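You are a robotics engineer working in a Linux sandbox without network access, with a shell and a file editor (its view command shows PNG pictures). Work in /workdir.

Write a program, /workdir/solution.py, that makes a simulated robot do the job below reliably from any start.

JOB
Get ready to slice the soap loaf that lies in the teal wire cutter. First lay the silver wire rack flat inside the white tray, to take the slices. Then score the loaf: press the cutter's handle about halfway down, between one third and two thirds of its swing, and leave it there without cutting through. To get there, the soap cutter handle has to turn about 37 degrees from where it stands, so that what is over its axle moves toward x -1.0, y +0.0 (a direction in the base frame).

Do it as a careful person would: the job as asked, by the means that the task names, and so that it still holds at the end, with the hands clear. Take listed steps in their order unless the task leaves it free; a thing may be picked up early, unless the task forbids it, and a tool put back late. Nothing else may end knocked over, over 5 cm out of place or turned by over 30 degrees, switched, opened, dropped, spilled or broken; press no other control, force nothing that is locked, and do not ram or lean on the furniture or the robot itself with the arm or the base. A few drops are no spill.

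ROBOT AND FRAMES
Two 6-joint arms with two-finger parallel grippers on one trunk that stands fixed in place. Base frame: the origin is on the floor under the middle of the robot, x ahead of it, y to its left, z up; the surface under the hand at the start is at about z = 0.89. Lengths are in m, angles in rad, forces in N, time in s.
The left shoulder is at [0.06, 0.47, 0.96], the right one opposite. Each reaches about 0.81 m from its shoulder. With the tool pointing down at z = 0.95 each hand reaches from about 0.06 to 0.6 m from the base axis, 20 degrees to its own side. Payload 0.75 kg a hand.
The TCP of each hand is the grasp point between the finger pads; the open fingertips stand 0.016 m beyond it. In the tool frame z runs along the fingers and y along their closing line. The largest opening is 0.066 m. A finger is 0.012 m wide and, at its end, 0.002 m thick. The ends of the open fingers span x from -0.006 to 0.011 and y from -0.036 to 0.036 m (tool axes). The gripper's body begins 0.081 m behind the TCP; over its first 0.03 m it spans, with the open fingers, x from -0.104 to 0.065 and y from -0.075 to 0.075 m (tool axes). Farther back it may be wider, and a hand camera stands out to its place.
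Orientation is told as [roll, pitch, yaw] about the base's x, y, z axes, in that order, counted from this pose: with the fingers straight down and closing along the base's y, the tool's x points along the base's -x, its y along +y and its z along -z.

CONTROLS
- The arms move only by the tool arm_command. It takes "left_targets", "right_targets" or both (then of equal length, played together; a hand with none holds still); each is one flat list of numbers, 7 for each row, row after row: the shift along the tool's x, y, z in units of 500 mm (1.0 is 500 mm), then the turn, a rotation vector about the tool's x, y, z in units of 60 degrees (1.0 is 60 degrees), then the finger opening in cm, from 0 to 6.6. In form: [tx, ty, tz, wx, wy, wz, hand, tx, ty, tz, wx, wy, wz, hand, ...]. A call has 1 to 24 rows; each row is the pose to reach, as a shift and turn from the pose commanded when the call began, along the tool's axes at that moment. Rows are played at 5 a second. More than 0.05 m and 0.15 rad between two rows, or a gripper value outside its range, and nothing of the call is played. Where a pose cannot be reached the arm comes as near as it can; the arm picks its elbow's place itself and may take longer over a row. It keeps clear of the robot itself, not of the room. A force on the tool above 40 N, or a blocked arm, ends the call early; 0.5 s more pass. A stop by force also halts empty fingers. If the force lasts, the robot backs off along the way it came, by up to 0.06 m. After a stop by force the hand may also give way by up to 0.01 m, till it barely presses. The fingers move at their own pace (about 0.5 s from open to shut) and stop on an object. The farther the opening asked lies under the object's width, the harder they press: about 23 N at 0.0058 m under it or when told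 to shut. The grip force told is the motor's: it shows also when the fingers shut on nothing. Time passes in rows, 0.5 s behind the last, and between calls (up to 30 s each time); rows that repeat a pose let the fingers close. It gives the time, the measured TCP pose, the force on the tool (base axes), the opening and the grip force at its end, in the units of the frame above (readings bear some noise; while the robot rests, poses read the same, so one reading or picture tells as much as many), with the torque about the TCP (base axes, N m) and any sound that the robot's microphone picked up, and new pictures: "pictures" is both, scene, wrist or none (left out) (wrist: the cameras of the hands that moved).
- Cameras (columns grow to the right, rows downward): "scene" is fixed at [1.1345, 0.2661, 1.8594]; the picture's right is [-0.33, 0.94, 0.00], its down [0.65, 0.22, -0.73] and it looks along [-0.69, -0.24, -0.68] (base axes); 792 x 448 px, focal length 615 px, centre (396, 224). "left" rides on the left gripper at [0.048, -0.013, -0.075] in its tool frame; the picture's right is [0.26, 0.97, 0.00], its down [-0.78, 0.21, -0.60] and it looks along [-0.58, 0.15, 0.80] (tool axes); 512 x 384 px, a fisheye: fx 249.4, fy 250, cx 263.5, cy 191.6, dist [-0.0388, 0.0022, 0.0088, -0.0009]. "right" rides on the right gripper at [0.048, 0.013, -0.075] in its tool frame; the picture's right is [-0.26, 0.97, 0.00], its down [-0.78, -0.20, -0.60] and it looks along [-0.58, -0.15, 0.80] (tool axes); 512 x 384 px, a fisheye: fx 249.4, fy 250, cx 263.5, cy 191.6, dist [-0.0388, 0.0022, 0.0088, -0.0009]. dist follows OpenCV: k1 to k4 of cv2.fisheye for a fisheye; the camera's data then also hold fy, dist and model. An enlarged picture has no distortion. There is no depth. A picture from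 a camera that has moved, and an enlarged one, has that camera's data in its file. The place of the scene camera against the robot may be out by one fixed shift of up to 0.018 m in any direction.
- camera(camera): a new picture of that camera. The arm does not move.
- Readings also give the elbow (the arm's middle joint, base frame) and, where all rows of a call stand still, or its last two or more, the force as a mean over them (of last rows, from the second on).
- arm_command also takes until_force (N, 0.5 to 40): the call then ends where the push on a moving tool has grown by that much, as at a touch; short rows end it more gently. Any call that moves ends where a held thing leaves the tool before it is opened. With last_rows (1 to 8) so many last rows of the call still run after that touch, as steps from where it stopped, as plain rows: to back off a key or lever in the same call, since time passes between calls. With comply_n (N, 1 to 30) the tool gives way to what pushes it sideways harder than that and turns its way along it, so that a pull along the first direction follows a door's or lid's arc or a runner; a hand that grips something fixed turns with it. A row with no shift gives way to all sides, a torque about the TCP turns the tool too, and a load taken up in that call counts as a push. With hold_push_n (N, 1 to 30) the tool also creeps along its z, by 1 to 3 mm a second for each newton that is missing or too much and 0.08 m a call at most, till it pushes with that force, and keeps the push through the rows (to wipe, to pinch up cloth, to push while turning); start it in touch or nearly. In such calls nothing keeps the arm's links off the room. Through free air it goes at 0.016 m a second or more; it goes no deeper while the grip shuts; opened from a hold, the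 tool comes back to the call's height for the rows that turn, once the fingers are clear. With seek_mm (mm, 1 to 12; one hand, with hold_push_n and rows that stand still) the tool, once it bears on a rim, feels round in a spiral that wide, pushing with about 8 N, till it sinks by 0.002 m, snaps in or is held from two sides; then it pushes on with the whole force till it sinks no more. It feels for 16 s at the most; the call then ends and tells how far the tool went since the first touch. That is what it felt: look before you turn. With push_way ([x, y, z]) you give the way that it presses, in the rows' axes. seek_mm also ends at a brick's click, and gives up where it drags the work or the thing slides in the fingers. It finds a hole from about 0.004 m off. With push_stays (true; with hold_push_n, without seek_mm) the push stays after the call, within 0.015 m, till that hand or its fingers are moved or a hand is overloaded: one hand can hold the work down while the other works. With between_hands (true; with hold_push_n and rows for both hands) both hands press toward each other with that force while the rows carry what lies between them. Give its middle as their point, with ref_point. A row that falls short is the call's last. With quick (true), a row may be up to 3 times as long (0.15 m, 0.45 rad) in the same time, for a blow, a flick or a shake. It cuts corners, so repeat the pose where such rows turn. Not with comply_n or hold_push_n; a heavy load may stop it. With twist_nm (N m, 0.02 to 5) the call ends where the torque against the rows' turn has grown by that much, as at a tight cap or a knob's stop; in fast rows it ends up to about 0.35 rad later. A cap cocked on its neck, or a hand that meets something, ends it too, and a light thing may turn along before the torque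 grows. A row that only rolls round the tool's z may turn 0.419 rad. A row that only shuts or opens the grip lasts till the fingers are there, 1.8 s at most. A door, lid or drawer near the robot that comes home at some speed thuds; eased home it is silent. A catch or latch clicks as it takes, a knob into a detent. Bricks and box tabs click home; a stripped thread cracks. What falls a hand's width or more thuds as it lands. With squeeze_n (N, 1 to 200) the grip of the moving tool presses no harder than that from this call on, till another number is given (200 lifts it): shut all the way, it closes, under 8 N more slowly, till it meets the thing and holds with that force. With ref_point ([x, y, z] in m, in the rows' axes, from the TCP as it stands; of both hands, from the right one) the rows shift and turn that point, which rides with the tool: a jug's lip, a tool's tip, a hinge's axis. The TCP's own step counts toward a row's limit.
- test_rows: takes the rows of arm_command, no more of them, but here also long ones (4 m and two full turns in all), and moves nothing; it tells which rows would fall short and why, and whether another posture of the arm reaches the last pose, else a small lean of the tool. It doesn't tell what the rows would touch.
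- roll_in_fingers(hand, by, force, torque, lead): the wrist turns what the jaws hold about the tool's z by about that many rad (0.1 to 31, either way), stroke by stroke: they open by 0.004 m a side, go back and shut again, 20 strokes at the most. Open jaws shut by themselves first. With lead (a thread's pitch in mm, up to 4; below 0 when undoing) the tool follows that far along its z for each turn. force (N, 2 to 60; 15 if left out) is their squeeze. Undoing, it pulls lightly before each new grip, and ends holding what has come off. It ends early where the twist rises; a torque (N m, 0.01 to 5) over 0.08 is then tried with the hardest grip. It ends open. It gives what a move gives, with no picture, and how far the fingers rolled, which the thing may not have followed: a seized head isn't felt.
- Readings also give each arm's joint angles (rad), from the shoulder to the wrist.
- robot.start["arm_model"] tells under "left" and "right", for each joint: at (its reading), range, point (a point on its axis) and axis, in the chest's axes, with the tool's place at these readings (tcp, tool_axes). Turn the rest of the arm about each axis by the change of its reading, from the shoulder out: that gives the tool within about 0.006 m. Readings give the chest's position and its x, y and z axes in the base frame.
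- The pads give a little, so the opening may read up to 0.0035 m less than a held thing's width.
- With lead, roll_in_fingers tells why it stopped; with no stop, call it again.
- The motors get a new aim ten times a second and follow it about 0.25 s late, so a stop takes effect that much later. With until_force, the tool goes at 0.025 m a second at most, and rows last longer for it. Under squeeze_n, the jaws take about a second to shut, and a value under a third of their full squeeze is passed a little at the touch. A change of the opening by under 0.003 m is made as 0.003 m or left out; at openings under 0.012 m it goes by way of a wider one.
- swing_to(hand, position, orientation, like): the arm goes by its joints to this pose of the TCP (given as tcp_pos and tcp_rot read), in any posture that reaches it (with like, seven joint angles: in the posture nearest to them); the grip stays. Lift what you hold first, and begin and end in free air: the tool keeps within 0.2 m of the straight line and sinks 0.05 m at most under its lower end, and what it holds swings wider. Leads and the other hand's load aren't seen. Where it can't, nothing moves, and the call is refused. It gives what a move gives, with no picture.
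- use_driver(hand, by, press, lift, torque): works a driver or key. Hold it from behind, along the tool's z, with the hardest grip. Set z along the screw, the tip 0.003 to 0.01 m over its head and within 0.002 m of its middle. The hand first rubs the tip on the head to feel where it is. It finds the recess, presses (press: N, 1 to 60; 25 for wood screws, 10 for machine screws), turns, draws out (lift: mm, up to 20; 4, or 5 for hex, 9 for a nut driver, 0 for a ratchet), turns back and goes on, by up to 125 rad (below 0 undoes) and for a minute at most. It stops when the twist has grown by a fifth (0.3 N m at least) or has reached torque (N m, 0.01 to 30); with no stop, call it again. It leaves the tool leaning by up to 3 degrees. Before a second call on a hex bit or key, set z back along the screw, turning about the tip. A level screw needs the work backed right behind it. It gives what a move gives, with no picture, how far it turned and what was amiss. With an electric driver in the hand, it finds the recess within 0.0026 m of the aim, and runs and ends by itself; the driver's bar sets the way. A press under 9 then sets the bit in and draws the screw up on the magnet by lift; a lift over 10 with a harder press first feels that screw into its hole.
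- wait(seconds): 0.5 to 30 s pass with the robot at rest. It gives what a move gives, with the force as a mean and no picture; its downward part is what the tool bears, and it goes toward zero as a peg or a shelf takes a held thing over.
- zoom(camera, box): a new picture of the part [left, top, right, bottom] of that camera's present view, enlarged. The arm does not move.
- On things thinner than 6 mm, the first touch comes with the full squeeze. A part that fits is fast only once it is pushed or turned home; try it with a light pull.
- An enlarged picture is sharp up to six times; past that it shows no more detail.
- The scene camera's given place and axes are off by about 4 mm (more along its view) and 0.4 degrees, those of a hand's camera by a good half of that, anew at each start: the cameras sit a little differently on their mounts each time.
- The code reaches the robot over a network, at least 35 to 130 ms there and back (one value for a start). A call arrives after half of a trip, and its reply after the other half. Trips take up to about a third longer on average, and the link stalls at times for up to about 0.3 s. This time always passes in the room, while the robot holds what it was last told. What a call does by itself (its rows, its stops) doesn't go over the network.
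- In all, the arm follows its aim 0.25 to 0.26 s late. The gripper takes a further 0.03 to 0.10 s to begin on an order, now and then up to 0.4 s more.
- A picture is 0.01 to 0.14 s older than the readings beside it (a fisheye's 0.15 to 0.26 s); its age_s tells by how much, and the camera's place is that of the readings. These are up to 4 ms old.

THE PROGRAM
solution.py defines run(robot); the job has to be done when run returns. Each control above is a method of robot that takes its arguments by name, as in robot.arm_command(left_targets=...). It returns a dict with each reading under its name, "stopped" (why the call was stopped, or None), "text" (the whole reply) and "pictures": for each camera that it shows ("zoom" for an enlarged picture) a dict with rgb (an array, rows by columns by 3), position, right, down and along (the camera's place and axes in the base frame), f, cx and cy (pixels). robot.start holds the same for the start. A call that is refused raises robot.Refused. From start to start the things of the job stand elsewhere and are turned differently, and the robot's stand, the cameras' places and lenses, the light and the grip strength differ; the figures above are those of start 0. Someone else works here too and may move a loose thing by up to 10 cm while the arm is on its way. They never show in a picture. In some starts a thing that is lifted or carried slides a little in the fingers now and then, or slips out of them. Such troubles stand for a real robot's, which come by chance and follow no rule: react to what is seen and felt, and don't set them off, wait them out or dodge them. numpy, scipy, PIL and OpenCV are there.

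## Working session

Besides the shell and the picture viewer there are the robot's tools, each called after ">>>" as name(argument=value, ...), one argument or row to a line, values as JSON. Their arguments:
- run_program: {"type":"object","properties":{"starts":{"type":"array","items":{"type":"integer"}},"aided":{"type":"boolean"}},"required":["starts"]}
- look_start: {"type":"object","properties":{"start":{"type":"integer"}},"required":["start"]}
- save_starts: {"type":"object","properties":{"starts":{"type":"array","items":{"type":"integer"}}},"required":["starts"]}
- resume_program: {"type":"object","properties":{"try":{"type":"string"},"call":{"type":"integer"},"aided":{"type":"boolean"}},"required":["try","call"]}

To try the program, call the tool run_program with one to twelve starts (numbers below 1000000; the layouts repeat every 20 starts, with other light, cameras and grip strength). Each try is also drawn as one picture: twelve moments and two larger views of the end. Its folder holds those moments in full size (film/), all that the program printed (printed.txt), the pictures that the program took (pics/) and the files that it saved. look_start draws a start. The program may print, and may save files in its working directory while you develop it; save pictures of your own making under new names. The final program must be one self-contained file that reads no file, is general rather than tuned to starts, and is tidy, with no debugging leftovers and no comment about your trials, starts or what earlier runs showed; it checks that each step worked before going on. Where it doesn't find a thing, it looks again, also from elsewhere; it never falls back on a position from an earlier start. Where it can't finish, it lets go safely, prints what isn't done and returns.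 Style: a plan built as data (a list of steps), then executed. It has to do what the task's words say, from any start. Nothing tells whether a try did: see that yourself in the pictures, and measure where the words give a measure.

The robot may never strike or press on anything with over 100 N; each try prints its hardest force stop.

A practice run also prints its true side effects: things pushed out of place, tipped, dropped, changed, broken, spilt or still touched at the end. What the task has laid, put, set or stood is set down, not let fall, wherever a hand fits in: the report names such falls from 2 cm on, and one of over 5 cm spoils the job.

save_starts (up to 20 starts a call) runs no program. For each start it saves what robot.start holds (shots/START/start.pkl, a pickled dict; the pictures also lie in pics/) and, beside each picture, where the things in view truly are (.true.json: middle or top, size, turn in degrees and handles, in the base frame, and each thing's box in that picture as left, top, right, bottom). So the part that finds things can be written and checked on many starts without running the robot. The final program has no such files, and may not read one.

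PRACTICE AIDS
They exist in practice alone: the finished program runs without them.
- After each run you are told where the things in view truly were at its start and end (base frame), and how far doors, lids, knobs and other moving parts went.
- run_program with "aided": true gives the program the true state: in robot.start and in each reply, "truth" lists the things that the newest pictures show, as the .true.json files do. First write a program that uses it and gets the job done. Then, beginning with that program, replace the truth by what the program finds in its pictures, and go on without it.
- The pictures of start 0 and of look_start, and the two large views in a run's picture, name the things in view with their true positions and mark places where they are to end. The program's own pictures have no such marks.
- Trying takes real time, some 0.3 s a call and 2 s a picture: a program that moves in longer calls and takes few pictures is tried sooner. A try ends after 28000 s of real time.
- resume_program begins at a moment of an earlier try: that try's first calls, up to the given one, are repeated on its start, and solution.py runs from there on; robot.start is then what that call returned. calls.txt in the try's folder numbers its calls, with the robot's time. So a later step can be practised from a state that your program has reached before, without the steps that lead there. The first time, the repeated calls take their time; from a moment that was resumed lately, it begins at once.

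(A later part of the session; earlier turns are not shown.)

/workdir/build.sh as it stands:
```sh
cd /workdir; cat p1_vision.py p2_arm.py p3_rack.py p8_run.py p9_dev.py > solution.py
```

```bash
cd /workdir && cat p3_rack.py
```

```text
# ---------------------------------------------------------------- holds

RACK_Z = TABLE_Z + RACK_HEIGHT
TRAY_Z = TABLE_Z + TRAY_HEIGHT
ANY_TURN = np.radians(np.arange(0, 180, 2))
RACK_BORDER = np.r_[grid(RACK_HALF_LENGTH * np.linspace(-1, 1, 11), [-RACK_HALF_WIDTH, RACK_HALF_WIDTH], [0]),
                    grid([-RACK_HALF_LENGTH, RACK_HALF_LENGTH], [-0.02, 0.02], [0])]
CARRY_LIFT = 0.038


def turns_near(yaw, degrees):
    return yaw + np.radians(np.arange(-degrees, degrees + 1, 2))


def beyond_rim(tray, points):
    """How far each point lies outside the tray's rim; below zero inside it."""
    return (np.abs(tray.inverse()(points)[..., :2]) - TRAY_HALF).max(-1)


class Pinch:
    """A hold on one long wire, leaning from this side of the rack.

    By its middle wire the rack hangs level and can be lifted; by its frame it can only be slid.
    """

    OPENING, BITE = 0.014, 0.007

    def __init__(self, lifts, side, along, lean):
        self.lifts, self.side, self.along, self.lean = lifts, side, along, lean
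        self.point = np.array([along, 0 if lifts else side * RACK_HALF_WIDTH, 0])
        self.lead = WIRE_SPACING * np.sin(lean) if lifts else 0  # the fingertips pass the neighbouring wire so much earlier
        self.depth = self.lead + self.BITE

    def axes(self, rack, pitch, flip):
        """The tool's axes when it also leans along the wires by pitch."""
        inward = np.array([0, -self.side, 0])
        z = np.cos(pitch) * (np.sin(self.lean) * inward - np.cos(self.lean) * UP) + [np.sin(pitch), 0, 0]
        y = flip * (np.cos(self.lean) * inward + np.sin(self.lean) * UP)
        return rack.R @ np.column_stack([np.cross(y, z), y, z])

    def entry(self, rack, R, back=0.0):
        """The tool with these axes when its fingertips are so far from entering the rack."""
        inward = np.sign(-self.side * rack.R[:, 1] @ R[:, 1])
        return Pose(rack(self.point) - R @ [0.004, -inward * 0.2 * self.lead, 0.016 + self.lead + back], R)

    def seat(self, rack, R, back=0.0):
        return self.entry(rack, R, back - self.depth)


def plan_pinch(arm, rack, goal, pinches, tray, cutter):
    """The most upright of these pinches that takes the rack to its goal, with the tool's axes; or None."""
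    options = []
    for pinch in pinches:
        on_rim = abs(beyond_rim(tray, rack(pinch.point))) < 0.015
        for pitch in np.radians(np.arange(-45, 46, 3)):
            cost = pitch ** 2 + 1.5 * pinch.lean ** 2 + 4 * abs(pinch.along) + on_rim
            options += [(cost, pinch, pitch, flip) for flip in (-1, 1)]
    swing = wrap_half(goal.yaw - rack.yaw)
    best, least = None, np.inf
    for cost, pinch, pitch, flip in sorted(options, key=lambda o: o[0]):
        if cost > least:
            break
        seat = pinch.seat(rack, pinch.axes(rack, pitch, flip))
        if angle_between(seat.R, arm.aim.R) > 2 or angle_between(seat.R, arm.park.R) > 2.3:
            continue
        if not (arm.reaches(seat, 0.584) and arm.reaches(seat.shifted(-0.03 * seat.R[:, 2]), 0.592)):
            continue
        later = [Pose(rack.p + share * (goal.p - rack.p) + CARRY_LIFT * UP, turn(share * swing * UP) @ rack.R)
                 @ rack.inverse() @ seat for share in (0.5, 1)]
        headroom = rack.inverse()(seat(BODY_CORNERS))[:, 2].min()
        room = min(cutter.distance(pose(BODY_CORNERS)) for pose in [seat, *later])
        cost += 10 * max(0, 0.025 - headroom) + 10 * max(0, 0.04 - room) + 0.02 * abs(arm.wrist_angles(seat)[2])
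        if cost < least and headroom > 0.008 and room > 0.01 and all(arm.reaches(pose, 0.6) for pose in later):
            best, least = (pinch, seat.R), cost
            DEBUG["plan"] = (pinch.lifts, pinch.side, pinch.along, round(np.degrees(pitch)), round(np.degrees(pinch.lean)), flip, round(headroom, 3), round(room, 3))
    return best


def nearer_place(arm, rack, tray, cutter):
    """Where to slide the rack so that it can be lifted: nearer to the arm, clear of the tray and the cutter."""
    def room(pose):
        return np.array([beyond_rim(tray, pose(RACK_BORDER)).min() - 0.01, cutter.distance(pose(RACK_BORDER))])

    needed = np.minimum(room(rack) - 0.001, 0.02)
    best, least = rack, np.inf
    for shift in grid(0.02 * np.arange(-8, 1), 0.02 * np.arange(-4, 3), [0]):
        for swing in wrap_half(tray.yaw - rack.yaw) * np.array([0, 0.5, 1]):
            path = [Pose(rack.p + share * shift, turn(share * swing * UP) @ rack.R) for share in (0.25, 0.5, 0.75, 1)]
            reach = np.linalg.norm((path[-1].p - arm.shoulder)[:2])
            cost = max(reach, 0.63) + 0.3 * np.linalg.norm(shift) + 0.02 * abs(swing)
            if cost < least and all((room(pose) >= needed).all() for pose in path):
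                best, least = path[-1], cost
    return best


def bar_hold(cutter, along):
    """The left tool's pose on the handle's bar: from above and behind, with its camera looking along the bar."""
    rise, slant = np.radians([50, 25])
    z = np.array([np.sin(rise) * np.cos(slant), -np.sin(slant), -np.cos(rise) * np.cos(slant)])
    y = np.array([np.cos(rise), 0, np.sin(rise)])
    return Pose(cutter.handle(BAR + [0, along, 0]), cutter.pose.R @ np.column_stack([np.cross(y, z), y, z]))


# ---------------------------------------------------------------- the job

WORK_AREA = np.array([0.52, -0.25, 0.0])
CUTTER_AREA = np.array([0.6, 0.15, AXLE_Z])
LOOKOUTS = np.array([[0.1, 0.15, 0], [0.0, 0.2, 0], [0.05, 0.29, 0]])  # ahead of and inward from the parked hand


class Job:
    """What the robot knows of the things, and the steps that it can take.

    The tray and the cutter are kept as the scene camera has them, the rack as the right arm has it.
    """

    def __init__(self, robot):
        self.robot = robot
        self.left, self.right = Arm(robot, "left"), Arm(robot, "right")
        self.overview = self.cutter = self.tray = self.rack = None
        self.offset = np.zeros(3)  # from the scene camera's frame to the right arm's
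        self.pinch = self.axes = self.target = self.held = None
        self.along = self.bar_offset = None

    # ------------------------------------------------------------ looking

    def scene(self):
        self.overview = View(self.robot.camera(camera="scene")["pictures"]["scene"])

    def close_up(self, middle, radius):
        """An enlarged scene picture of the level disc round middle."""
        ring = middle + radius * np.array([[np.cos(a), np.sin(a), 0] for a in np.arange(0, 6.28, 0.4)])
        pixels, size = self.overview.project(ring), self.overview.rgb.shape[1::-1]
        low = np.clip(pixels.min(0), 0, np.subtract(size, 60))
        high = np.clip(pixels.max(0), low + 60, size)
        return View(self.robot.zoom(camera="scene", box=[int(v) for v in (*low, *high)])["pictures"]["zoom"])

    def find(self, name, search, arm, middle):
        """Search the scene picture, then enlarged parts of it, then this hand's pictures from several places."""
        found = search(self.overview)
        for shift in ([0, 0, 0], [0.12, -0.12, 0], [0.12, 0.12, 0]):
            found = found or search(self.close_up(middle + shift, 0.3))
        if found:
            return found
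        try:
            for lookout in LOOKOUTS:
                arm.go(arm.park.shifted(lookout * [1, -np.sign(arm.shoulder[1]), 1]), grip=MAX_OPEN)
                view, _ = arm.look()
                view.pose = view.pose.shifted(-self.offset)
                found = search(view)
                if found:
                    return found
        finally:
            arm.withdraw(arm.park)
        raise Trouble(f"the {name} is not to be seen")

    def find_cutter(self):
        def search(view):
            guesses = [Cutter(Pose.flat(*CUTTER_AREA, yaw), angle)
                       for yaw in np.radians(np.arange(-30, 31, 10)) for angle in SWING * np.array([1, 0.85, 0.7, 0.55, 0.4])]
            shifts = grid(0.02 * np.arange(-10, 11), 0.02 * np.arange(-18, 19), [0])
            return search_cutter(view, guesses, shifts, FROM_AFAR if view.fisheye else STANDING)

        self.scene()
        self.cutter = self.find("cutter", search, self.left, CUTTER_AREA)
        note("cutter", show(self.cutter.pose), round(np.degrees(self.cutter.angle), 1), DEBUG["cutter"])

    def survey(self):
        """Find the cutter, the tray and the rack."""
        self.find_cutter()
        tray_area, rack_area = WORK_AREA + [-0.06, 0, TRAY_Z], WORK_AREA + [0.04, 0, RACK_Z]

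        def tray_in(view):
            return search_tray(view, tray_area, 0.36, ANY_TURN, FREE if view.fisheye else LEVEL)

        def rack_in(view):
            heights, slack = (0.012 * np.arange(-1, 3), FREE) if view.fisheye else ([0], TILTED)
            return search_rack(view, rack_area, 0.36, ANY_TURN, heights, slack)

        tray = self.find("tray", tray_in, self.right, tray_area)
        tray = Pose.flat(*tray.p[:2], TRAY_Z, tray.yaw)
        close = self.close_up(tray.p, 0.24)
        self.tray = search_tray(close, tray.p, 0.03, turns_near(tray.yaw, 4)) or tray
        note("tray", show(tray), show(self.tray), DEBUG["tray"])
        rack = (self.pinch and search_rack(close, self.rack_goal().p - self.offset, 0.13, ANY_TURN, [0], TILTED)
                or self.find("rack", rack_in, self.right, rack_area))
        self.rack = rack.shifted(self.offset)
        note("rack in scene", show(rack), DEBUG["rack"], "beyond rim", self.over_rim().max().round(3))

    def follow_tray(self):
        """Look whether the tray is still where it was."""
        tray = search_tray(self.close_up(self.tray.p, 0.32), self.tray.p, 0.13, ANY_TURN)
        note("tray now", tray and show(tray), DEBUG["tray"])
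        if tray and (np.linalg.norm(tray.p - self.tray.p) > 0.012 or abs(wrap_half(tray.yaw - self.tray.yaw)) > 0.07):
            self.tray = tray

    def see_rack(self, wide=False):
        """Find the rack with the right hand's camera. Gives the tool's pose in that picture."""
        view, tool = self.right.look()
        nearby = [self.rack.shifted(self.rack.R @ by) for by in grid([0], 0.005 * np.arange(-4, 5), [-0.006, 0, 0.006])]
        heights = 0.009 * np.arange(-3, 4)
        rack = ((not wide and fit_rack(view, nearby, FREE))
                or search_rack(view, self.rack.p, 0.05, turns_near(self.rack.yaw, 10), heights, FREE)
                or search_rack(view, self.rack.p, 0.16, ANY_TURN, heights[1::2], FREE))
        if rack is None:
            raise Trouble("the hand's camera does not see the rack")
        self.rack = rack
        note("rack", show(self.rack), DEBUG["rack"])
        return tool

    # ------------------------------------------------------------ the rack

    def over_rim(self):
        return beyond_rim(self.tray.shifted(self.offset), self.rack(RACK_BORDER))

    def rack_lies_in_tray(self):
        return self.over_rim().max() < -0.008 and self.rack.tilt < np.radians(7)

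    def rack_goal(self):
        return Pose.flat(*self.tray.p[:2], RACK_Z + TRAY_FLOOR, self.tray.yaw).shifted(self.offset)

    def above_tray(self, z, R):
        """A place where the right hand can turn freely."""
        return Pose([*self.rack_goal().p[:2], z], R)

    def choose_pinch(self):
        """Plan to lift the rack into the tray or, where it lies too far out for that, to slide it nearer."""
        tray = self.tray.shifted(self.offset)
        cutter = Cutter(self.cutter.pose.shifted(self.offset), self.cutter.angle)

        def plan(lifts, alongs, most_lean):
            pinches = [Pinch(lifts, side, along, lean) for side in (-1, 1) for along in alongs
                       for lean in np.radians(np.arange(0, most_lean + 1, 3))]
            return plan_pinch(self.right, self.rack, self.target, pinches, tray, cutter)

        self.target = self.rack_goal()
        found = plan(True, [0], 33)
        if found is None:
            self.target = nearer_place(self.right, self.rack, tray, cutter)
            found = plan(False, [-0.055, -0.03, 0, 0.03, 0.055], 54)
        if found is None:
            raise Trouble("the rack is out of reach")
        self.pinch, self.axes = found
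        note("plan", DEBUG["plan"], show(self.target))

    def reach_over_rack(self):
        arm = self.right
        for k in range(4):
            self.choose_pinch()
            over = arm.drawn_in(self.pinch.seat(self.rack, self.axes, 0.04).shifted((0.04 if k else 0.07) * UP), 0.586)
            way = arm.aim.to(over)
            if k > 1 and np.linalg.norm(way[:3]) < 0.03 and np.linalg.norm(way[3:]) < 0.25:
                return
            detour = [self.above_tray(1.08, over.R)] if k == 0 or np.linalg.norm(way[3:]) > 0.8 else []
            if k == 0:
                detour.insert(0, self.above_tray(1.16, arm.aim.R))
            arm.go(*detour, over, grip=MAX_OPEN)
            self.see_rack(wide=k == 0)
        self.choose_pinch()

    def enter_rack(self):
        """Steer the open fingers round the wire by the hand's camera."""
        arm, pinch, planned = self.right, self.pinch, self.rack

        def miss(back):
            """From the tool to its place so far short of the entry, in the base frame and in the tool's."""
            tool = self.see_rack()
            if np.linalg.norm(self.rack.p - planned.p) > 0.03 or angle_between(self.rack.R, planned.R) > 0.17:
                raise Trouble("the rack has moved")
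            way = pinch.entry(self.rack, tool.R, back).p - tool.p
            note("   miss", (1000 * tool.R.T @ way).round(1), "lean", np.degrees(np.arcsin(tool.R.T @ self.rack.R[:, 2])).round())
            return way, tool.R.T @ way

        arm.go(pinch.entry(self.rack, self.axes, 0.022), grip=pinch.OPENING, step=0.015)
        way, _ = miss(0.012)
        for _ in range(8):
            arm.shift(way, step=0.007)
            way, (x, y, z) = miss(0.008)
            if abs(x) < 0.005 and abs(y) < 0.002 and abs(z) < 0.006:
                break
        else:
            raise Trouble("the fingers do not line up with the wire")
        way = way + (0.008 + pinch.depth) * self.axes[:, 2]
        for _ in range(5):
            arm.shift(way, step=0.006)
            way, (x, y, z) = miss(-pinch.depth)
            if abs(z) < 0.0025 and abs(y) < 0.005 and abs(x) < 0.006:
                return
        if abs(z) > 0.004 or abs(y) > 0.006:
            raise Trouble("the fingers do not get round the wire")

    def pinch_rack(self):
        arm = self.right
        arm.set_grip(0)
        self.held = arm.pose.inverse() @ self.rack
        self.held = self.see_rack().inverse() @ self.rack
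        note("pinched", arm.width, arm.reading["right_finger_force"], show(self.held), (1000 * self.held(self.pinch.point)).round(1))
        if arm.width > 0.005 or not self.wire_is_held():
            raise Trouble("the fingers have not caught the wire")

    def wire_is_held(self):
        """Whether the pinched wire runs between the fingertips."""
        point, along = self.held(self.pinch.point), self.held.R[:, 0]
        _, y, z = point + along * (0.004 - point[0]) / along[0]
        return abs(y) < 0.005 and -0.012 < z < 0.018

    def match_frames(self):
        """The pinched rack, seen by both cameras, tells how the scene camera sits against the arm."""
        self.follow_tray()
        if self.over_rim().min() > 0:
            expected = Pose.flat(*(self.rack.p - self.offset)[:2], RACK_Z, self.rack.yaw)
            seen = search_rack(self.close_up(expected.p, 0.18), expected.p, 0.04, turns_near(expected.yaw, 8), [0], LEVEL)
            self.offset = self.rack.p - (seen or expected).p
            note("offset", self.offset.round(4), seen and show(seen), DEBUG["rack"])

    def bring_rack(self, place):
        """Move the held rack to this place, making up for the arm's sag."""
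        arm = self.right
        goal = place @ self.held.inverse()
        for _ in range(3):
            arm.go(goal.shifted(np.clip(arm.aim.p[2] - arm.pose.p[2], -0.02, 0.035) * UP), step=0.014, hold=2)
            if arm.pose.p[2] > goal.p[2] - 0.005:
                break
        self.rack = arm.pose @ self.held

    def check_hold(self):
        """Look how the rack sits in the fingers now."""
        before, self.held = self.held, self.see_rack().inverse() @ self.rack
        note("   slid", (before.to(self.held)[:3] * 1000).round(1), np.degrees(before.to(self.held)[3:]).round(1), self.right.width)
        if not self.wire_is_held():
            self.held = None
            raise Trouble("the rack has slipped from the fingers")
        if angle_between(before.R, self.held.R) > 0.25:
            raise Trouble("the rack has tipped in the fingers")

    def move_rack(self):
        """Carry the rack low over the rim to the tray's middle, or slide it nearer."""
        start = self.rack
        if not self.pinch.lifts:
            swing = wrap_half(self.target.yaw - start.yaw)
            for share in (0, 0.5, 1):
                shift = share * (self.target.p - start.p) * [1, 1, 0] + 0.006 * UP
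                self.bring_rack(Pose(start.p + shift, turn(share * swing * UP) @ start.R))
            return
        on_rim = self.over_rim().min() < 0 < self.over_rim().max()
        place = Pose([*start.p[:2], RACK_Z + self.offset[2] + CARRY_LIFT], turn(start.yaw * UP) if on_rim else start.R)
        for _ in range(16):
            self.bring_rack(place)
            self.check_hold()
            if np.linalg.norm((self.rack_goal().p - place.p)[:2]) < 0.001:
                self.follow_tray()
            way, swing = (self.rack_goal().p - place.p) * [1, 1, 0], wrap_half(self.tray.yaw - place.yaw)
            if np.linalg.norm(way) < 0.001 and abs(swing) < 0.01:
                return
            moved = place.shifted(np.clip(way, -0.075, 0.075))
            place = Pose(moved.p, turn(np.clip(swing, -0.45, 0.45) * UP) @ moved.R)
            if self.cutter.distance(place(RACK_BORDER) - self.offset) < 0.02 and np.linalg.norm(way) > 0.001:
                place = moved
        raise Trouble("the rack does not get over the tray")

    def lower_rack(self):
        """Go down till the rack is felt to stand."""
        arm = self.right
        self.rack = arm.pose @ self.held
        floor = RACK_Z + self.offset[2] + TRAY_FLOOR * (self.over_rim().max() < 0)

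        def height():
            return (arm.pose @ self.held).p[2] - floor

        lag = max(0, arm.aim.p[2] - arm.pose.p[2])
        arm.play(arm.route([arm.aim.shifted(-max(0, lag + height() - 0.007) * UP)], 0.008, 1), until_force=24)
        for _ in range(2):
            touched = arm.play(arm.route([arm.aim.shifted(-max(0.01, height() + 0.02) * UP)], 0.004, 1), until_force=6)
            note("height", round(height(), 4))
            if not touched or height() < 0.01:
                break

    def leave_rack(self):
        """Set down what the right hand holds, open it and take it out of the way."""
        arm = self.right
        if self.held is not None:
            self.lower_rack()
            self.held = None
        if arm.grip < Pinch.OPENING:
            arm.set_grip(Pinch.OPENING)
        if np.linalg.norm(arm.aim.p - arm.park.p) < 0.05:
            return
        out = Pose(arm.pose.p - 0.05 * arm.aim.R[:, 2] + 0.01 * UP, arm.aim.R)
        arm.withdraw(out, step=0.012)
        arm.withdraw(out.shifted(0.05 * UP), self.above_tray(1.08, out.R), self.above_tray(1.16, arm.park.R), arm.park)

    # ------------------------------------------------------------ the handle

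    def handle_is_halfway(self):
        return 0.39 < self.cutter.angle / SWING < 0.62

    def bar_miss(self, back):
        """From the left tool to its place this far short of the bar, by the hand's camera."""
        view, tool = self.left.look()
        guess = Cutter(self.cutter.pose.shifted(self.bar_offset), self.cutter.angle)
        across = 0.008 * np.arange(-5, 6)
        seen = search_cutter(view, [guess], grid(across, [-0.02, 0, 0.02], across), FROM_HAND)
        if seen is None:
            raise Trouble("the hand's camera does not see the handle")
        bar = bar_hold(seen, self.along).p
        self.bar_offset = bar - bar_hold(self.cutter, self.along).p
        way = bar - back * tool.R[:, 2] - tool.p
        note("bar", bar.round(4), DEBUG["cutter"], "miss", (1000 * tool.R.T @ way).round(1))
        return way

    def reach_handle(self):
        arm = self.left
        reached = [along for along in (0.06, 0.09, 0.12) if arm.reaches(bar_hold(self.cutter, along), 0.58)]
        self.along, self.bar_offset = min(reached, default=0.13), np.zeros(3)
        hold = bar_hold(self.cutter, self.along)
        if not arm.reaches(hold, 0.6):
            raise Trouble("the handle is out of reach")
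        arm.go(hold.shifted(-0.11 * hold.R[:, 2]), grip=MAX_OPEN)
        way = self.bar_miss(0.05)
        for _ in range(4):
            arm.shift(way, step=0.015)
            way = self.bar_miss(0.05)
            if abs(way @ hold.R[:, 1]) < 0.005 and np.linalg.norm(way) < 0.02:
                arm.shift(way + 0.05 * hold.R[:, 2], step=0.012, grip=0.05)
                return
        raise Trouble("the fingers do not line up with the handle")

    def grip_handle(self):
        arm = self.left
        way = self.bar_miss(0)
        way[1] = 0
        if np.linalg.norm(way) > 0.03:
            raise Trouble("the handle is not between the fingers")
        arm.shift(way, step=0.008, hold=2)
        arm.set_grip(0)
        if not 0.008 < arm.width < 0.025:
            raise Trouble("the fingers have not caught the handle")

    def press_handle(self):
        """Lead the bar along its arc till the hand's own travel shows half of the swing."""
        arm, cutter = self.left, self.cutter
        origin = arm.pose.p - cutter.handle(BAR)

        def angle_at(pose):
            x, _, z = cutter.pose.inverse()(pose.p - origin)
            return np.arctan2(z, -x) - np.arctan2(BAR[2], -BAR[0])

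        for _ in range(5):
            left_over = angle_at(arm.pose) - SWING / 2
            note("angle", np.degrees(angle_at(arm.pose)).round(1), arm.width)
            if arm.width < 0.006:
                raise Trouble("the handle has slipped from the fingers")
            if abs(left_over) < np.radians(3.5):
                return
            angles = angle_at(arm.aim) - np.linspace(0, left_over, 2 + int(abs(left_over) / 0.035))[1:]
            arc = [Pose(origin + Cutter(cutter.pose, angle).handle(BAR), arm.aim.R) for angle in angles]
            arm.play(arm.route(arc, 0.02, 2))
        raise Trouble("the handle does not come down")

    def leave_handle(self):
        """Open the left hand without a jerk on the handle and take it out of the way."""
        arm = self.left
        if np.linalg.norm(arm.aim.p - arm.park.p) < 0.05:
            return
        slack = Pose(arm.pose.p + 0.004 * UP, arm.aim.R)
        arm.withdraw(slack, step=0.008)
        arm.set_grip(0.056)
        out = slack.shifted(-0.09 * slack.R[:, 2] + 0.012 * UP)
        arm.withdraw(out, step=0.012)
        arm.withdraw(arm.park)
```

```bash
cd /workdir && cat p1_vision.py; cat p8_run.py p9_dev.py
```

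```text
"""Lay the wire rack in the tray, then press the soap cutter's handle halfway down."""
from collections import namedtuple

import cv2
import numpy as np
from scipy.ndimage import gaussian_filter1d, map_coordinates, maximum_filter
from scipy.spatial.transform import Rotation

UP = np.array([0.0, 0.0, 1.0])
TABLE_Z = 0.89
DEBUG = {}


# ---------------------------------------------------------------- geometry

def unit(v):
    v = np.asarray(v, float)
    return v / np.linalg.norm(v, axis=-1, keepdims=True)


def turn(rotvec):
    return Rotation.from_rotvec(rotvec).as_matrix()


def grid(x, y, z):
    return np.stack(np.meshgrid(x, y, z), -1).reshape(-1, 3)


def angle_between(A, B):
    return np.arccos(np.clip((np.sum(A * B) - 1) / 2, -1, 1))


def wrap_half(angle):
    """The smallest turn that equals angle for a thing with half-turn symmetry."""
    return (angle + np.pi / 2) % np.pi - np.pi / 2


class Pose:
    """A rigid placement: position p and axes R (as columns)."""

    def __init__(self, p, R):
        self.p, self.R = np.array(p, float), np.array(R, float)

    @staticmethod
    def flat(x, y, z, yaw):
        return Pose([x, y, z], turn(yaw * UP))

    @property
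    def yaw(self):
        return np.arctan2(self.R[1, 0], self.R[0, 0])

    @property
    def tilt(self):
        return np.arccos(np.clip(self.R[2, 2], -1, 1))

    def __call__(self, points):
        return np.asarray(points) @ self.R.T + self.p

    def __matmul__(self, other):
        return Pose(self(other.p), self.R @ other.R)

    def inverse(self):
        return Pose(-self.R.T @ self.p, self.R.T)

    def shifted(self, by):
        return Pose(self.p + by, self.R)

    def nudged(self, six):
        return Pose(self.p + six[:3], turn(six[3:]) @ self.R)

    def to(self, other):
        """The shift and the rotation vector that lead from here to other."""
        return np.r_[other.p - self.p, Rotation.from_matrix(other.R @ self.R.T).as_rotvec()]


# ---------------------------------------------------------------- pictures

class View:
    """A picture with its camera, and the pixels in which the room can be seen."""

    def __init__(self, picture):
        self.data = picture
        self.rgb = np.ascontiguousarray(picture["rgb"], np.uint8)
        axes = np.column_stack([picture[k] for k in ("right", "down", "along")])
        self.pose = Pose(picture["position"], Rotation.from_matrix(axes).as_matrix())
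        self.f = picture["f"]
        self.fisheye = picture.get("model") == "fisheye"
        self.clear = np.zeros(self.rgb.shape[:2], np.uint8)
        self.clear[2:-2, 2:-2] = 1
        if self.fisheye:
            v, u = np.indices(self.clear.shape)
            self.clear[np.hypot(u - picture["cx"], v - picture["cy"]) > self.f] = 0

    def project(self, points):
        x, y, z = np.moveaxis((np.asarray(points) - self.pose.p) @ self.pose.R, -1, 0)
        if self.fisheye:
            r = np.hypot(x, y) + 1e-12
            t = np.arctan2(r, z)
            scale = t * np.polyval([*self.data["dist"][::-1], 1], np.minimum(t, 1.6) ** 2) / r
        else:
            scale = 1 / np.maximum(z, 1e-6)
        return np.stack([self.data["cx"] + self.f * x * scale,
                         self.data["cy"] + self.data.get("fy", self.f) * y * scale], -1)

    def rays(self, pixels):
        xy = (pixels - [self.data["cx"], self.data["cy"]]) / [self.f, self.data.get("fy", self.f)]
        ahead = np.ones(len(xy))
        if self.fisheye:
            t = r = np.linalg.norm(xy, axis=1) + 1e-9
            for _ in range(5):
                t = r / np.polyval([*self.data["dist"][::-1], 1], t ** 2)
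            ahead = r / np.tan(t)
        return unit(np.column_stack([xy, ahead])) @ self.pose.R.T

    def metres_per_pixel(self, points):
        return np.linalg.norm(np.asarray(points) - self.pose.p, axis=-1) / self.f

    def hide(self, corners, margin):
        """Mark the convex body with these corners as something that blocks the view."""
        corners = np.asarray(corners)
        share = np.linspace(0, 1, 7)[:, None, None, None]
        pixels = self.project((share * corners[:, None] + (1 - share) * corners).reshape(-1, 3))
        hull = cv2.convexHull(np.clip(pixels, -4000, 4000).astype(np.int32))
        cv2.fillConvexPoly(self.clear, hull, 0)
        cv2.polylines(self.clear, [hull], True, 0, 2 * margin)

    def thin_marks(self, at):
        """How much each pixel looks like a wire, bright or dark, at the distance of this point."""
        size = 2 * int(np.clip(0.004 / self.metres_per_pixel(at), 3, 12)) + 1
        grey = cv2.cvtColor(self.rgb, cv2.COLOR_RGB2GRAY)
        contrast = np.abs(cv2.GaussianBlur(grey.astype(np.float32), (0, 0), 0.5) - cv2.medianBlur(grey, size))
        return contrast ** 2 / (contrast ** 2 + 14.0 ** 2)

    def brightness(self):
        """The logarithm of the weakest colour: high on white things only."""
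        return np.log(cv2.GaussianBlur(self.rgb.min(2).astype(np.float32), (0, 0), 0.8) + 10)

    def teal(self):
        """1 on teal pixels, once the light's colour cast is taken out."""
        image = cv2.GaussianBlur(self.rgb.astype(np.float32), (0, 0), 0.6)
        greys = image[(image.min(2) > np.maximum(25, 0.7 * image.max(2))) & (image.max(2) < 245)]
        cast = np.median(greys / greys[:, 1:2], axis=0) if len(greys) else 1
        r, g, b = np.moveaxis(image / cast, -1, 0)
        hue = (g - r > 0.13 * g + 4) & (b - r > 0.45 * (g - r)) & (b - r < 1.45 * (g - r))
        return (hue & (g > (50 if self.fisheye else 95))).astype(np.float32)


def edge_marks(image, half):
    slope = np.hypot(*np.gradient(image))
    return slope ** 2 / (slope ** 2 + half ** 2)


def sample(image, pixels):
    return map_coordinates(image, [pixels[..., 1], pixels[..., 0]], output=np.float32, order=1)


def seen_from_above(view, images, middle, reach, cell):
    """Redraw images of this view onto the level square round middle (columns along x, rows along y)."""
    steps = np.arange(-int(reach / cell), int(reach / cell) + 1) * cell
    x, y = np.meshgrid(steps, steps)
    pixels = view.project(np.stack([x, y, 0 * x], -1) + middle).astype(np.float32)
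    return [cv2.remap(image.astype(np.float32), pixels, None, cv2.INTER_LINEAR) for image in images]


def search_level(images, score, middle, within, cell, yaws, count):
    """The best places and turns of a pattern; score rates every cell of the turned top views."""
    n = len(images[0])
    steps = (np.arange(n) - n // 2) * cell
    inside = np.hypot(*np.meshgrid(steps, steps)) <= within
    found = []
    for yaw in yaws:
        warp = cv2.getRotationMatrix2D((n // 2, n // 2), np.degrees(yaw), 1)
        rating = score(*[cv2.warpAffine(image, warp, (n, n)) for image in images])
        rating[~inside] = -1e9
        rows, columns = np.nonzero(inside & (rating == maximum_filter(rating, 7)))
        for k in np.argsort(-rating[rows, columns])[:count]:
            place = middle + turn(yaw * UP) @ [steps[columns[k]], steps[rows[k]], 0]
            found.append((rating[rows[k], columns[k]], Pose.flat(*place, yaw)))
    return found


def distinct(found, count):
    """The best few of these rated poses that are not the same find twice."""
    kept = []
    for _, pose in sorted(found, key=lambda f: -f[0]):
        if all(np.linalg.norm(pose.p - k.p) > 0.009 or abs(wrap_half(pose.yaw - k.yaw)) > 0.09 for k in kept):
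            kept.append(pose)
            if len(kept) == count:
                break
    return kept


def lines_at(image, offsets, cell, length, axis):
    """For each cell, the sum of image along lines of this length at these offsets along axis."""
    n = int(length / cell) | 1
    sums = cv2.boxFilter(image, -1, (n, 1) if axis == 0 else (1, n), normalize=False,
                         borderType=cv2.BORDER_CONSTANT)
    return cell * sum(np.roll(sums, -round(o / cell), axis) for o in offsets)


def smooth(image, sigma, axis):
    n = int(6 * sigma) | 1
    return cv2.GaussianBlur(image, (1, n) if axis == 0 else (n, 1), sigma, sigmaY=sigma)


class Outline:
    """A thing's straight lines, cut into short pieces that are looked for one by one."""

    def __init__(self, lines, piece):
        self.points, self.radius, self.line = [], [], []
        for k, (a, b, radius) in enumerate(lines):
            a, b = np.array(a, float), np.array(b, float)
            n = round(np.linalg.norm(b - a) / piece)
            for i in range(n):
                self.points.append(a + np.outer((i + np.linspace(0.04, 0.96, 13)) / n, b - a))
                self.radius.append(radius)
                self.line.append(k)
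        self.points, self.radius, self.line = map(np.array, (self.points, self.radius, self.line))

    def look(self, view, marks, pose, within):
        """Per piece: its pixel as found, its normal, its blur in pixels, its strength, and whether it is in view."""
        points = pose(self.points)
        pixels = view.project(points)
        along = pixels[:, -1] - pixels[:, 0]
        normal = unit(along[:, ::-1] * [1, -1] + 1e-9)
        size = view.metres_per_pixel(points[:, 6])
        blur = np.maximum(0.9, self.radius / size)
        across = 0.5 * blur[:, None] * np.arange(-28, 29)
        grid = pixels[:, None] + across[:, :, None, None] * normal[:, None, None]
        clear = sample(view.clear, grid)
        profile = (sample(marks, grid) * clear).mean(-1)
        ridge = gaussian_filter1d(profile, 2, mode="nearest") - gaussian_filter1d(profile, 6, mode="nearest")
        liked = ridge * np.exp(-0.5 * (across * size[:, None] / within) ** 2)
        rows, best = np.arange(len(ridge)), np.clip(liked.argmax(1), 1, 55)
        a, b, c = ridge[rows, best - 1], ridge[rows, best], ridge[rows, best + 1]
        fine = np.clip(0.5 * (a - c) / np.minimum(a - 2 * b + c, -1e-6), -1, 1)
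        found = pixels[:, 6] + (across[rows, best] + 0.5 * blur * fine)[:, None] * normal
        seen = (clear[:, 25:32].mean((1, 2)) > 0.8) & (np.linalg.norm(along, axis=1) > 2)
        return found, normal, blur, np.clip(b / 0.08, 0, 1) * seen, seen

    def fit(self, view, marks, guess, slack):
        """Pull the pose onto the picture. Gives it, with each piece's support (0 to 1) and whether it is in view."""
        pose, middles = guess, self.points[:, 6]
        for within in (0.005, 0.004, 0.003, 0.003, 0.002, 0.002, 0.0015):
            found, normal, blur, strength, seen = self.look(view, marks, pose, within)
            width = np.maximum(blur, 0.5 * within / view.metres_per_pixel(pose(middles)))

            def misses(at):
                return ((view.project(at(middles)) - found) * normal).sum(1)

            for _ in range(3):
                miss = misses(pose)
                slope = np.column_stack([(misses(pose.nudged(d)) - miss) / 1e-5 for d in 1e-5 * np.eye(6)])
                weight = strength / (1 + (miss / width) ** 2) ** 2 / blur ** 2
                firm = np.diag(1 / np.square(slack))
                step = np.linalg.solve(slope.T @ (weight[:, None] * slope) + firm,
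                                       -slope.T @ (weight * miss) - firm @ guess.to(pose))
                pose = pose.nudged(step)
        return pose, strength * np.exp(-0.5 * (misses(pose) / blur) ** 2), seen


# ---------------------------------------------------------------- the rack

# The rack's frame: x along the wires, origin in the middle of the wires' plane.
RACK_HALF_LENGTH, RACK_HALF_WIDTH, RACK_HEIGHT = 0.125, 0.055, 0.0205
WIRE_SPACING = 0.01657
INNER_WIRES = WIRE_SPACING * np.arange(-2, 3)
SKIDS = (-0.0954, 0.081)
RACK = Outline(
    [([-RACK_HALF_LENGTH, y, 0], [RACK_HALF_LENGTH, y, 0], 0.0011) for y in INNER_WIRES]
    + [([-0.12, y, 0], [0.12, y, 0], 0.0016) for y in (-RACK_HALF_WIDTH, RACK_HALF_WIDTH)]
    + [([x, -0.05, 0], [x, 0.05, 0], 0.0016) for x in (-RACK_HALF_LENGTH, RACK_HALF_LENGTH)]
    + [([x, -0.044, -0.0195], [x, 0.044, -0.0195], 0.0014) for x in SKIDS],
    piece=0.018)
CROSSWISE = RACK.line >= 7
NO_TURN, HALF_TURN = Pose.flat(0, 0, 0, 0), Pose.flat(0, 0, 0, np.pi)
LEVEL = (0.02, 0.02, 0.0002, 0.001, 0.001, 0.2)
TILTED = (0.02, 0.02, 0.0005, 0.1, 0.1, 0.2)
FREE = (0.02, 0.02, 0.02, 0.1, 0.1, 0.2)


def search_rack(view, middle, within, yaws, heights, slack):
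    """The rack's pose, looked for round middle at these turns and heights, or None."""
    cell = 0.0015
    marks = view.thin_marks(middle)
    blurred = cv2.GaussianBlur(marks, (0, 0), max(0.3, 0.4 * cell / view.metres_per_pixel(middle)))

    def comb(image):
        long, short = [smooth(image, 0.002 / cell, axis) - smooth(image, 0.005 / cell, axis) for axis in (0, 1)]
        wires = [*INNER_WIRES, -RACK_HALF_WIDTH, RACK_HALF_WIDTH]
        return (lines_at(long, wires, cell, 2 * RACK_HALF_LENGTH, 0)
                + lines_at(short, [-RACK_HALF_LENGTH, RACK_HALF_LENGTH], cell, 2 * RACK_HALF_WIDTH, 1))

    found = []
    for height in heights:
        at = middle + height * UP
        tops = seen_from_above(view, [blurred * view.clear], at, within + 0.15, cell)
        found += search_level(tops, comb, at, within, cell, yaws, 3)
    return fit_rack(view, distinct(found, 10), slack, ends=(NO_TURN, HALF_TURN))


def fit_rack(view, guesses, slack, ends=(NO_TURN,)):
    """The rack's pose near one of these guesses, with either of these ends ahead; None if too little shows."""
    marks = view.thin_marks(guesses[0].p)

    def best_of(poses):
        fits = [RACK.fit(view, marks, pose, slack) for pose in poses]
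        return max(fits, key=lambda f: (f[1] - 0.25 * f[2]) @ (1 + CROSSWISE))

    pose = best_of(guesses)[0]
    if slack is not LEVEL:
        pose = best_of([pose @ Pose([0, 0, 0], turn([roll, 0, 0])) for roll in 0.06 * np.arange(-3, 4)])[0]
    pose, support, seen = best_of([pose.shifted(along * pose.R[:, 0]) @ end
                                   for along in 0.007 * np.arange(-3, 4) for end in ends])
    DEBUG["rack"] = (round(support.sum(), 1), int(seen.sum()), round(support[CROSSWISE].sum(), 1))
    return pose if support.sum() > max(20, (0.68 if view.fisheye else 0.55) * seen.sum()) else None


# ---------------------------------------------------------------- the tray

# The tray's frame: x along its length, origin in the middle of its rim's plane.
TRAY_HALF = np.array([0.165, 0.115])
TRAY_HEIGHT, TRAY_FLOOR, TRAY_TAPER = 0.021, 0.004, 0.008


def tray_outline(camera):
    """The tray's contour from this point of its frame: on each side the rim, or the foot where that shows."""
    lines = []
    for axis in (0, 1):
        out, along = np.eye(3)[axis], np.eye(3)[1 - axis] * (TRAY_HALF[1 - axis] - 0.02)
        for side in (-1, 1):
            edge = side * out * TRAY_HALF[axis]
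            if (camera - edge) @ (side * out * TRAY_HEIGHT - UP * TRAY_TAPER) > 0:
                edge = edge - side * out * TRAY_TAPER - UP * TRAY_HEIGHT
            lines.append((edge - along, edge + along, 0.0015))
    return Outline(lines, piece=0.02)


def search_tray(view, middle, within, yaws, slack=LEVEL):
    """The tray's pose, looked for round middle at these turns, or None."""
    cell = 0.003
    bright = view.brightness()
    white = (bright > np.log(140)) * view.clear

    def rate(image, clear, whites):
        floor = np.round(2 * TRAY_HALF / cell).astype(int) - 8 | 1
        total = cv2.blur(whites, tuple(floor), borderType=cv2.BORDER_CONSTANT)
        for axis in (0, 1):
            step = np.abs(np.gradient(smooth(image, 1.5, 1 - axis), axis=axis)) * (clear > 0.99)
            edge = smooth(np.minimum(step / 0.05, 1), 1.0, axis)
            edge -= smooth(edge, 5.0, axis)
            half, length = TRAY_HALF[1 - axis], 2 * TRAY_HALF[axis]
            for side in (-1, 1):
                total += np.sqrt(np.maximum(lines_at(edge, [side * half], cell, length, axis), 0) + 0.01)
        return total

    clear = cv2.erode(view.clear, np.ones((7, 7), np.uint8))
    tops = seen_from_above(view, [bright, clear, white], middle, within + 0.21, cell)
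    marks = edge_marks(bright, 0.05)
    floor = [[x, y, 0] for x in np.linspace(-0.14, 0.14, 9) for y in np.linspace(-0.09, 0.09, 7)]
    best, most = None, 20
    for guess in distinct(search_level(tops, rate, middle, within, cell, yaws, 2), 6):
        outline = tray_outline(guess.inverse()(view.pose.p))
        pose, support, _ = outline.fit(view, marks, guess, slack)
        share = sample(white, view.project(pose(floor))).mean()
        if share > 0.5 and (np.bincount(outline.line, support) > 2).sum() >= 3 and support.sum() > most:
            best, most = pose, support.sum()
            DEBUG["tray"] = (np.bincount(outline.line, support).round(1).tolist(), round(share, 2))
    return best


# ---------------------------------------------------------------- the cutter

class Rods:
    """A frame of rods, each with its two ends, its round radius and the half sizes of its square section."""

    def __init__(self, rods):
        self.start, self.end, self.radius, self.half = (np.array(column, float) for column in zip(*rods))
        self.points = np.concatenate([np.linspace(a, b, 1 + int(np.linalg.norm(b - a) / 0.025), endpoint=False)
                                      for a, b in zip(self.start, self.end)])

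    def gaps(self, pose, eye, rays):
        """By what angle each ray from eye passes the frame's contour; below zero inside it."""
        a, e, rays = self.start - pose.inverse()(eye), self.end - self.start, rays @ pose.R
        on_a, on_e = rays @ a.T, rays @ e.T
        share = np.clip((on_a * on_e - (a * e).sum(1)) / np.maximum((e * e).sum(1) - on_e ** 2, 1e-12), 0, 1)
        depth = on_a + share * on_e
        miss = a + share[..., None] * e - depth[..., None] * rays[:, None]
        distance = np.linalg.norm(miss, axis=-1) + 1e-9
        gap = distance - self.radius - (np.abs(miss) * self.half).sum(-1) / distance
        return np.where(depth > 0.02, gap / np.maximum(depth, 0.02), 1).min(1)


# The cutter's frame: y along the axle, origin in its middle. The handle is given shut; it opens about +y.
AXLE_Z = TABLE_Z + 0.041
SWING = np.radians(74)
BAR = np.array([-0.2444, 0, 0.069])
HOOP = [(-0.001, 0.01), *[(0.0907 * np.cos(a) - 0.092, 0.0907 * np.sin(a) + 0.099) for a in np.linspace(0, np.pi, 9)],
        (-0.183, 0.01)]
HANDLE = Rods(
    [([x, -0.171, z], [x, 0.171, z], 0, half) for x, z, half in
     [(BAR[0], BAR[2], (0.0064, 0.003, 0.0064)), (-0.188, 0, (0.0024, 0.01, 0.0122)), (0, 0, (0.013, 0.015, 0.012))]]
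    + [([BAR[0], y, BAR[2]], [-0.205, y, 0.066], 0, [0.004] * 3) for y in (-0.1723, 0.1723)]
    + [([a[0], y, a[1]], [b[0], y, b[1]], 0.0122, [0] * 3) for a, b in zip(HOOP, HOOP[1:]) for y in (-0.1723, 0.1723)])
RAILS = Rods([([-0.255, y, -0.028], [0, y, -0.028], 0, (0.007, 0.007, 0.0045)) for y in (-0.181, 0.181)])
# Slack in x, y, z, the three turns and the handle's angle.
STANDING = (0.03, 0.03, 0.01, 0.006, 0.006, 0.1, 0.2)
FROM_AFAR = (0.03, 0.03, 0.03, 0.06, 0.06, 0.1, 0.2)
FROM_HAND = (0.02, 0.02, 0.02, 0.06, 0.06, 0.06, 0.005)


class Cutter:
    """The cutter's pose and the angle by which its handle stands open."""

    def __init__(self, pose, angle):
        self.pose, self.angle = pose, angle

    @property
    def handle(self):
        return self.pose @ Pose([0, 0, 0], turn([0, self.angle, 0]))

    @property
    def points(self):
        return np.r_[self.handle(HANDLE.points), self.pose(RAILS.points)]

    def nudged(self, seven):
        return Cutter(self.pose.nudged(seven[:6]), self.angle + seven[6])

    def gaps(self, view, rays):
        return np.minimum(HANDLE.gaps(self.handle, view.pose.p, rays), RAILS.gaps(self.pose, view.pose.p, rays))

    def distance(self, points):
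        """How far the nearest of these points is from the ground that the cutter covers."""
        local = self.pose.inverse()(points)[..., :2]
        return np.linalg.norm(np.maximum(np.abs(local - [-0.04, 0]) - [0.23, 0.2], 0), axis=-1).min()


def search_cutter(view, guesses, shifts, slack):
    """The cutter, looked for at each guess moved by each shift, or None."""
    teal = view.teal()
    coarse = 0.008 / np.linalg.norm(guesses[0].handle(BAR) - view.pose.p)
    blurred = cv2.GaussianBlur(teal, (0, 0), coarse * view.f / 2) * view.clear
    found = []
    for guess in guesses:
        rating = sample(blurred, view.project(guess.points + shifts[:, None])).mean(1)
        found += [(rating[k], Cutter(guess.pose.shifted(shifts[k]), guess.angle)) for k in np.argsort(-rating)[:5]]

    contour = np.concatenate([np.argwhere((np.roll(teal, -1, axis) != teal) & (view.clear > 0)) + 0.5 * np.eye(2)[axis]
                              for axis in (0, 1)])
    if len(contour) < 300:
        return None
    rays = view.rays(contour[np.linspace(0, len(contour) - 1, 500).astype(int), ::-1])
    fine, firm = max(coarse / 5, 1.2 / view.f), np.diag(1 / np.square(slack))
    best, most = None, 0.25
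    for _, guess in sorted(found, key=lambda f: -f[0])[:5]:
        total = np.zeros(7)
        for width in np.geomspace(1.5 * coarse, fine, 14):
            gaps = guess.nudged(total).gaps(view, rays)
            slope = np.column_stack([guess.nudged(total + d).gaps(view, rays) - gaps for d in 1e-5 * np.eye(7)]) / 1e-5
            weight = (np.abs(slope).max(1) < 200) / (1 + (gaps / width) ** 2) ** 2 / (3 * fine) ** 2
            total -= np.linalg.solve(slope.T @ (weight[:, None] * slope) + firm, slope.T @ (weight * gaps) + firm @ total)
        cutter = guess.nudged(total)
        gaps = cutter.gaps(view, rays)
        support, covered = np.exp(-0.5 * (gaps / fine) ** 2).mean(), (gaps < 2 * fine).mean()
        if support > most and covered > 0.55:
            best, most = cutter, support
            DEBUG["cutter"] = (round(support, 2), round(covered, 2))
    return best


# ---------------------------------------------------------------- the hands

MAX_OPEN = 0.066
# One finger in the tool's frame, from the plane of its tip; two convex parts.
FINGER_PARTS = 0.001 * np.array([
    [[-1, 0, 16], [9, 0, 16], [-1, 2, 16], [9, 2, 16], [20, 5, -40], [20, 25, -36], [-27, 7, -55], [-27, 26, -55]],
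    [[17, 7, -37], [19, 30, -33], [27, 7, -50], [27, 40, -42], [27, 7, -72], [27, 45, -72], [-27, 7, -55], [-27, 45, -72]],
])
FINGER_EDGES = 0.001 * np.array([[[8.45, 1.8, 16], [15.75, 17.2, -20]], [[-0.8, 0.1, 16], [-19.3, 5.1, -35]]])


def finger(points, side, opening):
    return (points + [0, opening / 2, 0]) * [1, side, 1]


def true_tool(view, tool, opening):
    """Where the fingers really are for the hand's camera, which sits a little off its told place."""
    edges = Outline([(*finger(edge, side, opening), 0.0005) for side in (-1, 1) for edge in FINGER_EDGES], piece=0.009)
    marks = edge_marks(view.brightness(), 0.12)
    guesses = [tool.shifted(tool.R @ [x, y, 0]) for x in (-0.003, 0, 0.003) for y in (-0.002, 0.002)]
    pose, support, _ = max((edges.fit(view, marks, guess, [0.003] * 3 + [0.002] * 3) for guess in guesses),
                           key=lambda f: f[1].sum())
    DEBUG["tool"] = (round(support.mean(), 2), (1000 * tool.R.T @ (pose.p - tool.p)).round(1).tolist())
    return pose if support.mean() > 0.7 else tool


def hide_fingers(view, tool, opening):
    for side in (-1, 1):
        for part in FINGER_PARTS:
            view.hide(tool(finger(part, side, opening)), 3)


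# ---------------------------------------------------------------- the plan

Stage = namedtuple("Stage", "goal look is_done steps let_go attempts")

PLAN = [
    Stage(goal="lay the wire rack flat inside the tray",
          look=Job.survey,
          is_done=Job.rack_lies_in_tray,
          steps=[Job.reach_over_rack, Job.enter_rack, Job.pinch_rack, Job.match_frames, Job.move_rack],
          let_go=Job.leave_rack,
          attempts=8),
    Stage(goal="press the cutter's handle halfway down",
          look=Job.find_cutter,
          is_done=Job.handle_is_halfway,
          steps=[Job.reach_handle, Job.grip_handle, Job.press_handle],
          let_go=Job.leave_handle,
          attempts=4),
]


def carry_out(job, stage):
    """Look, act and let go, till a look shows that the stage is done or its attempts are used up."""
    for attempts_left in range(stage.attempts, -1, -1):
        try:
            stage.look(job)
            if stage.is_done(job):
                return True
            for step in stage.steps if attempts_left else []:
                note("==", step.__name__)
                step(job)
        except (Trouble, job.robot.Refused) as trouble:
            note("TROUBLE", trouble)
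            print(f"Trouble: {trouble}")
        finally:
            stage.let_go(job)
    return False


def run(robot):
    job = Job(robot)
    for index, stage in enumerate(PLAN):
        if not carry_out(job, stage):
            print("Not done: " + "; ".join(later.goal for later in PLAN[index:]))
            return
        print(f"Done: {stage.goal}")


np.set_printoptions(suppress=True, linewidth=200, legacy="1.25")
LOG = open("log.txt", "w")
def note(*a):
    print(*a, file=LOG, flush=True)
def show(p):
    return f"[{p.p[0]:.4f} {p.p[1]:.4f} {p.p[2]:.4f} rpy {np.degrees(Rotation.from_matrix(p.R).as_euler('ZYX')[::-1]).round(1)}]"
def note_move(self, off, stopped):
    extra = [l for l in self.reading["text"].split("\n") if (":" not in l or "short" in l or "sound" in l or "heard" in l) and l != stopped]
    note(f"  {self.hand[0]} t={self.reading['time_s']} aim {self.aim.p.round(3)} off {(off[:3] * 1000).round()} {np.degrees(off[3:]).round()} d={self.stretch(self.aim):.3f} F={np.round(self.reading[self.hand + '_contact_force'])} w={self.width}", stopped or "", *extra)
```

```bash
cd /workdir && sh build.sh && python -c "import ast;ast.parse(open('solution.py').read())" && ls runs | tail
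```

```text
002_start0
003_start13
004_start13
005_start0
005_start13
006_start0
006_start5
007_start0
007_start1
007_start5
```

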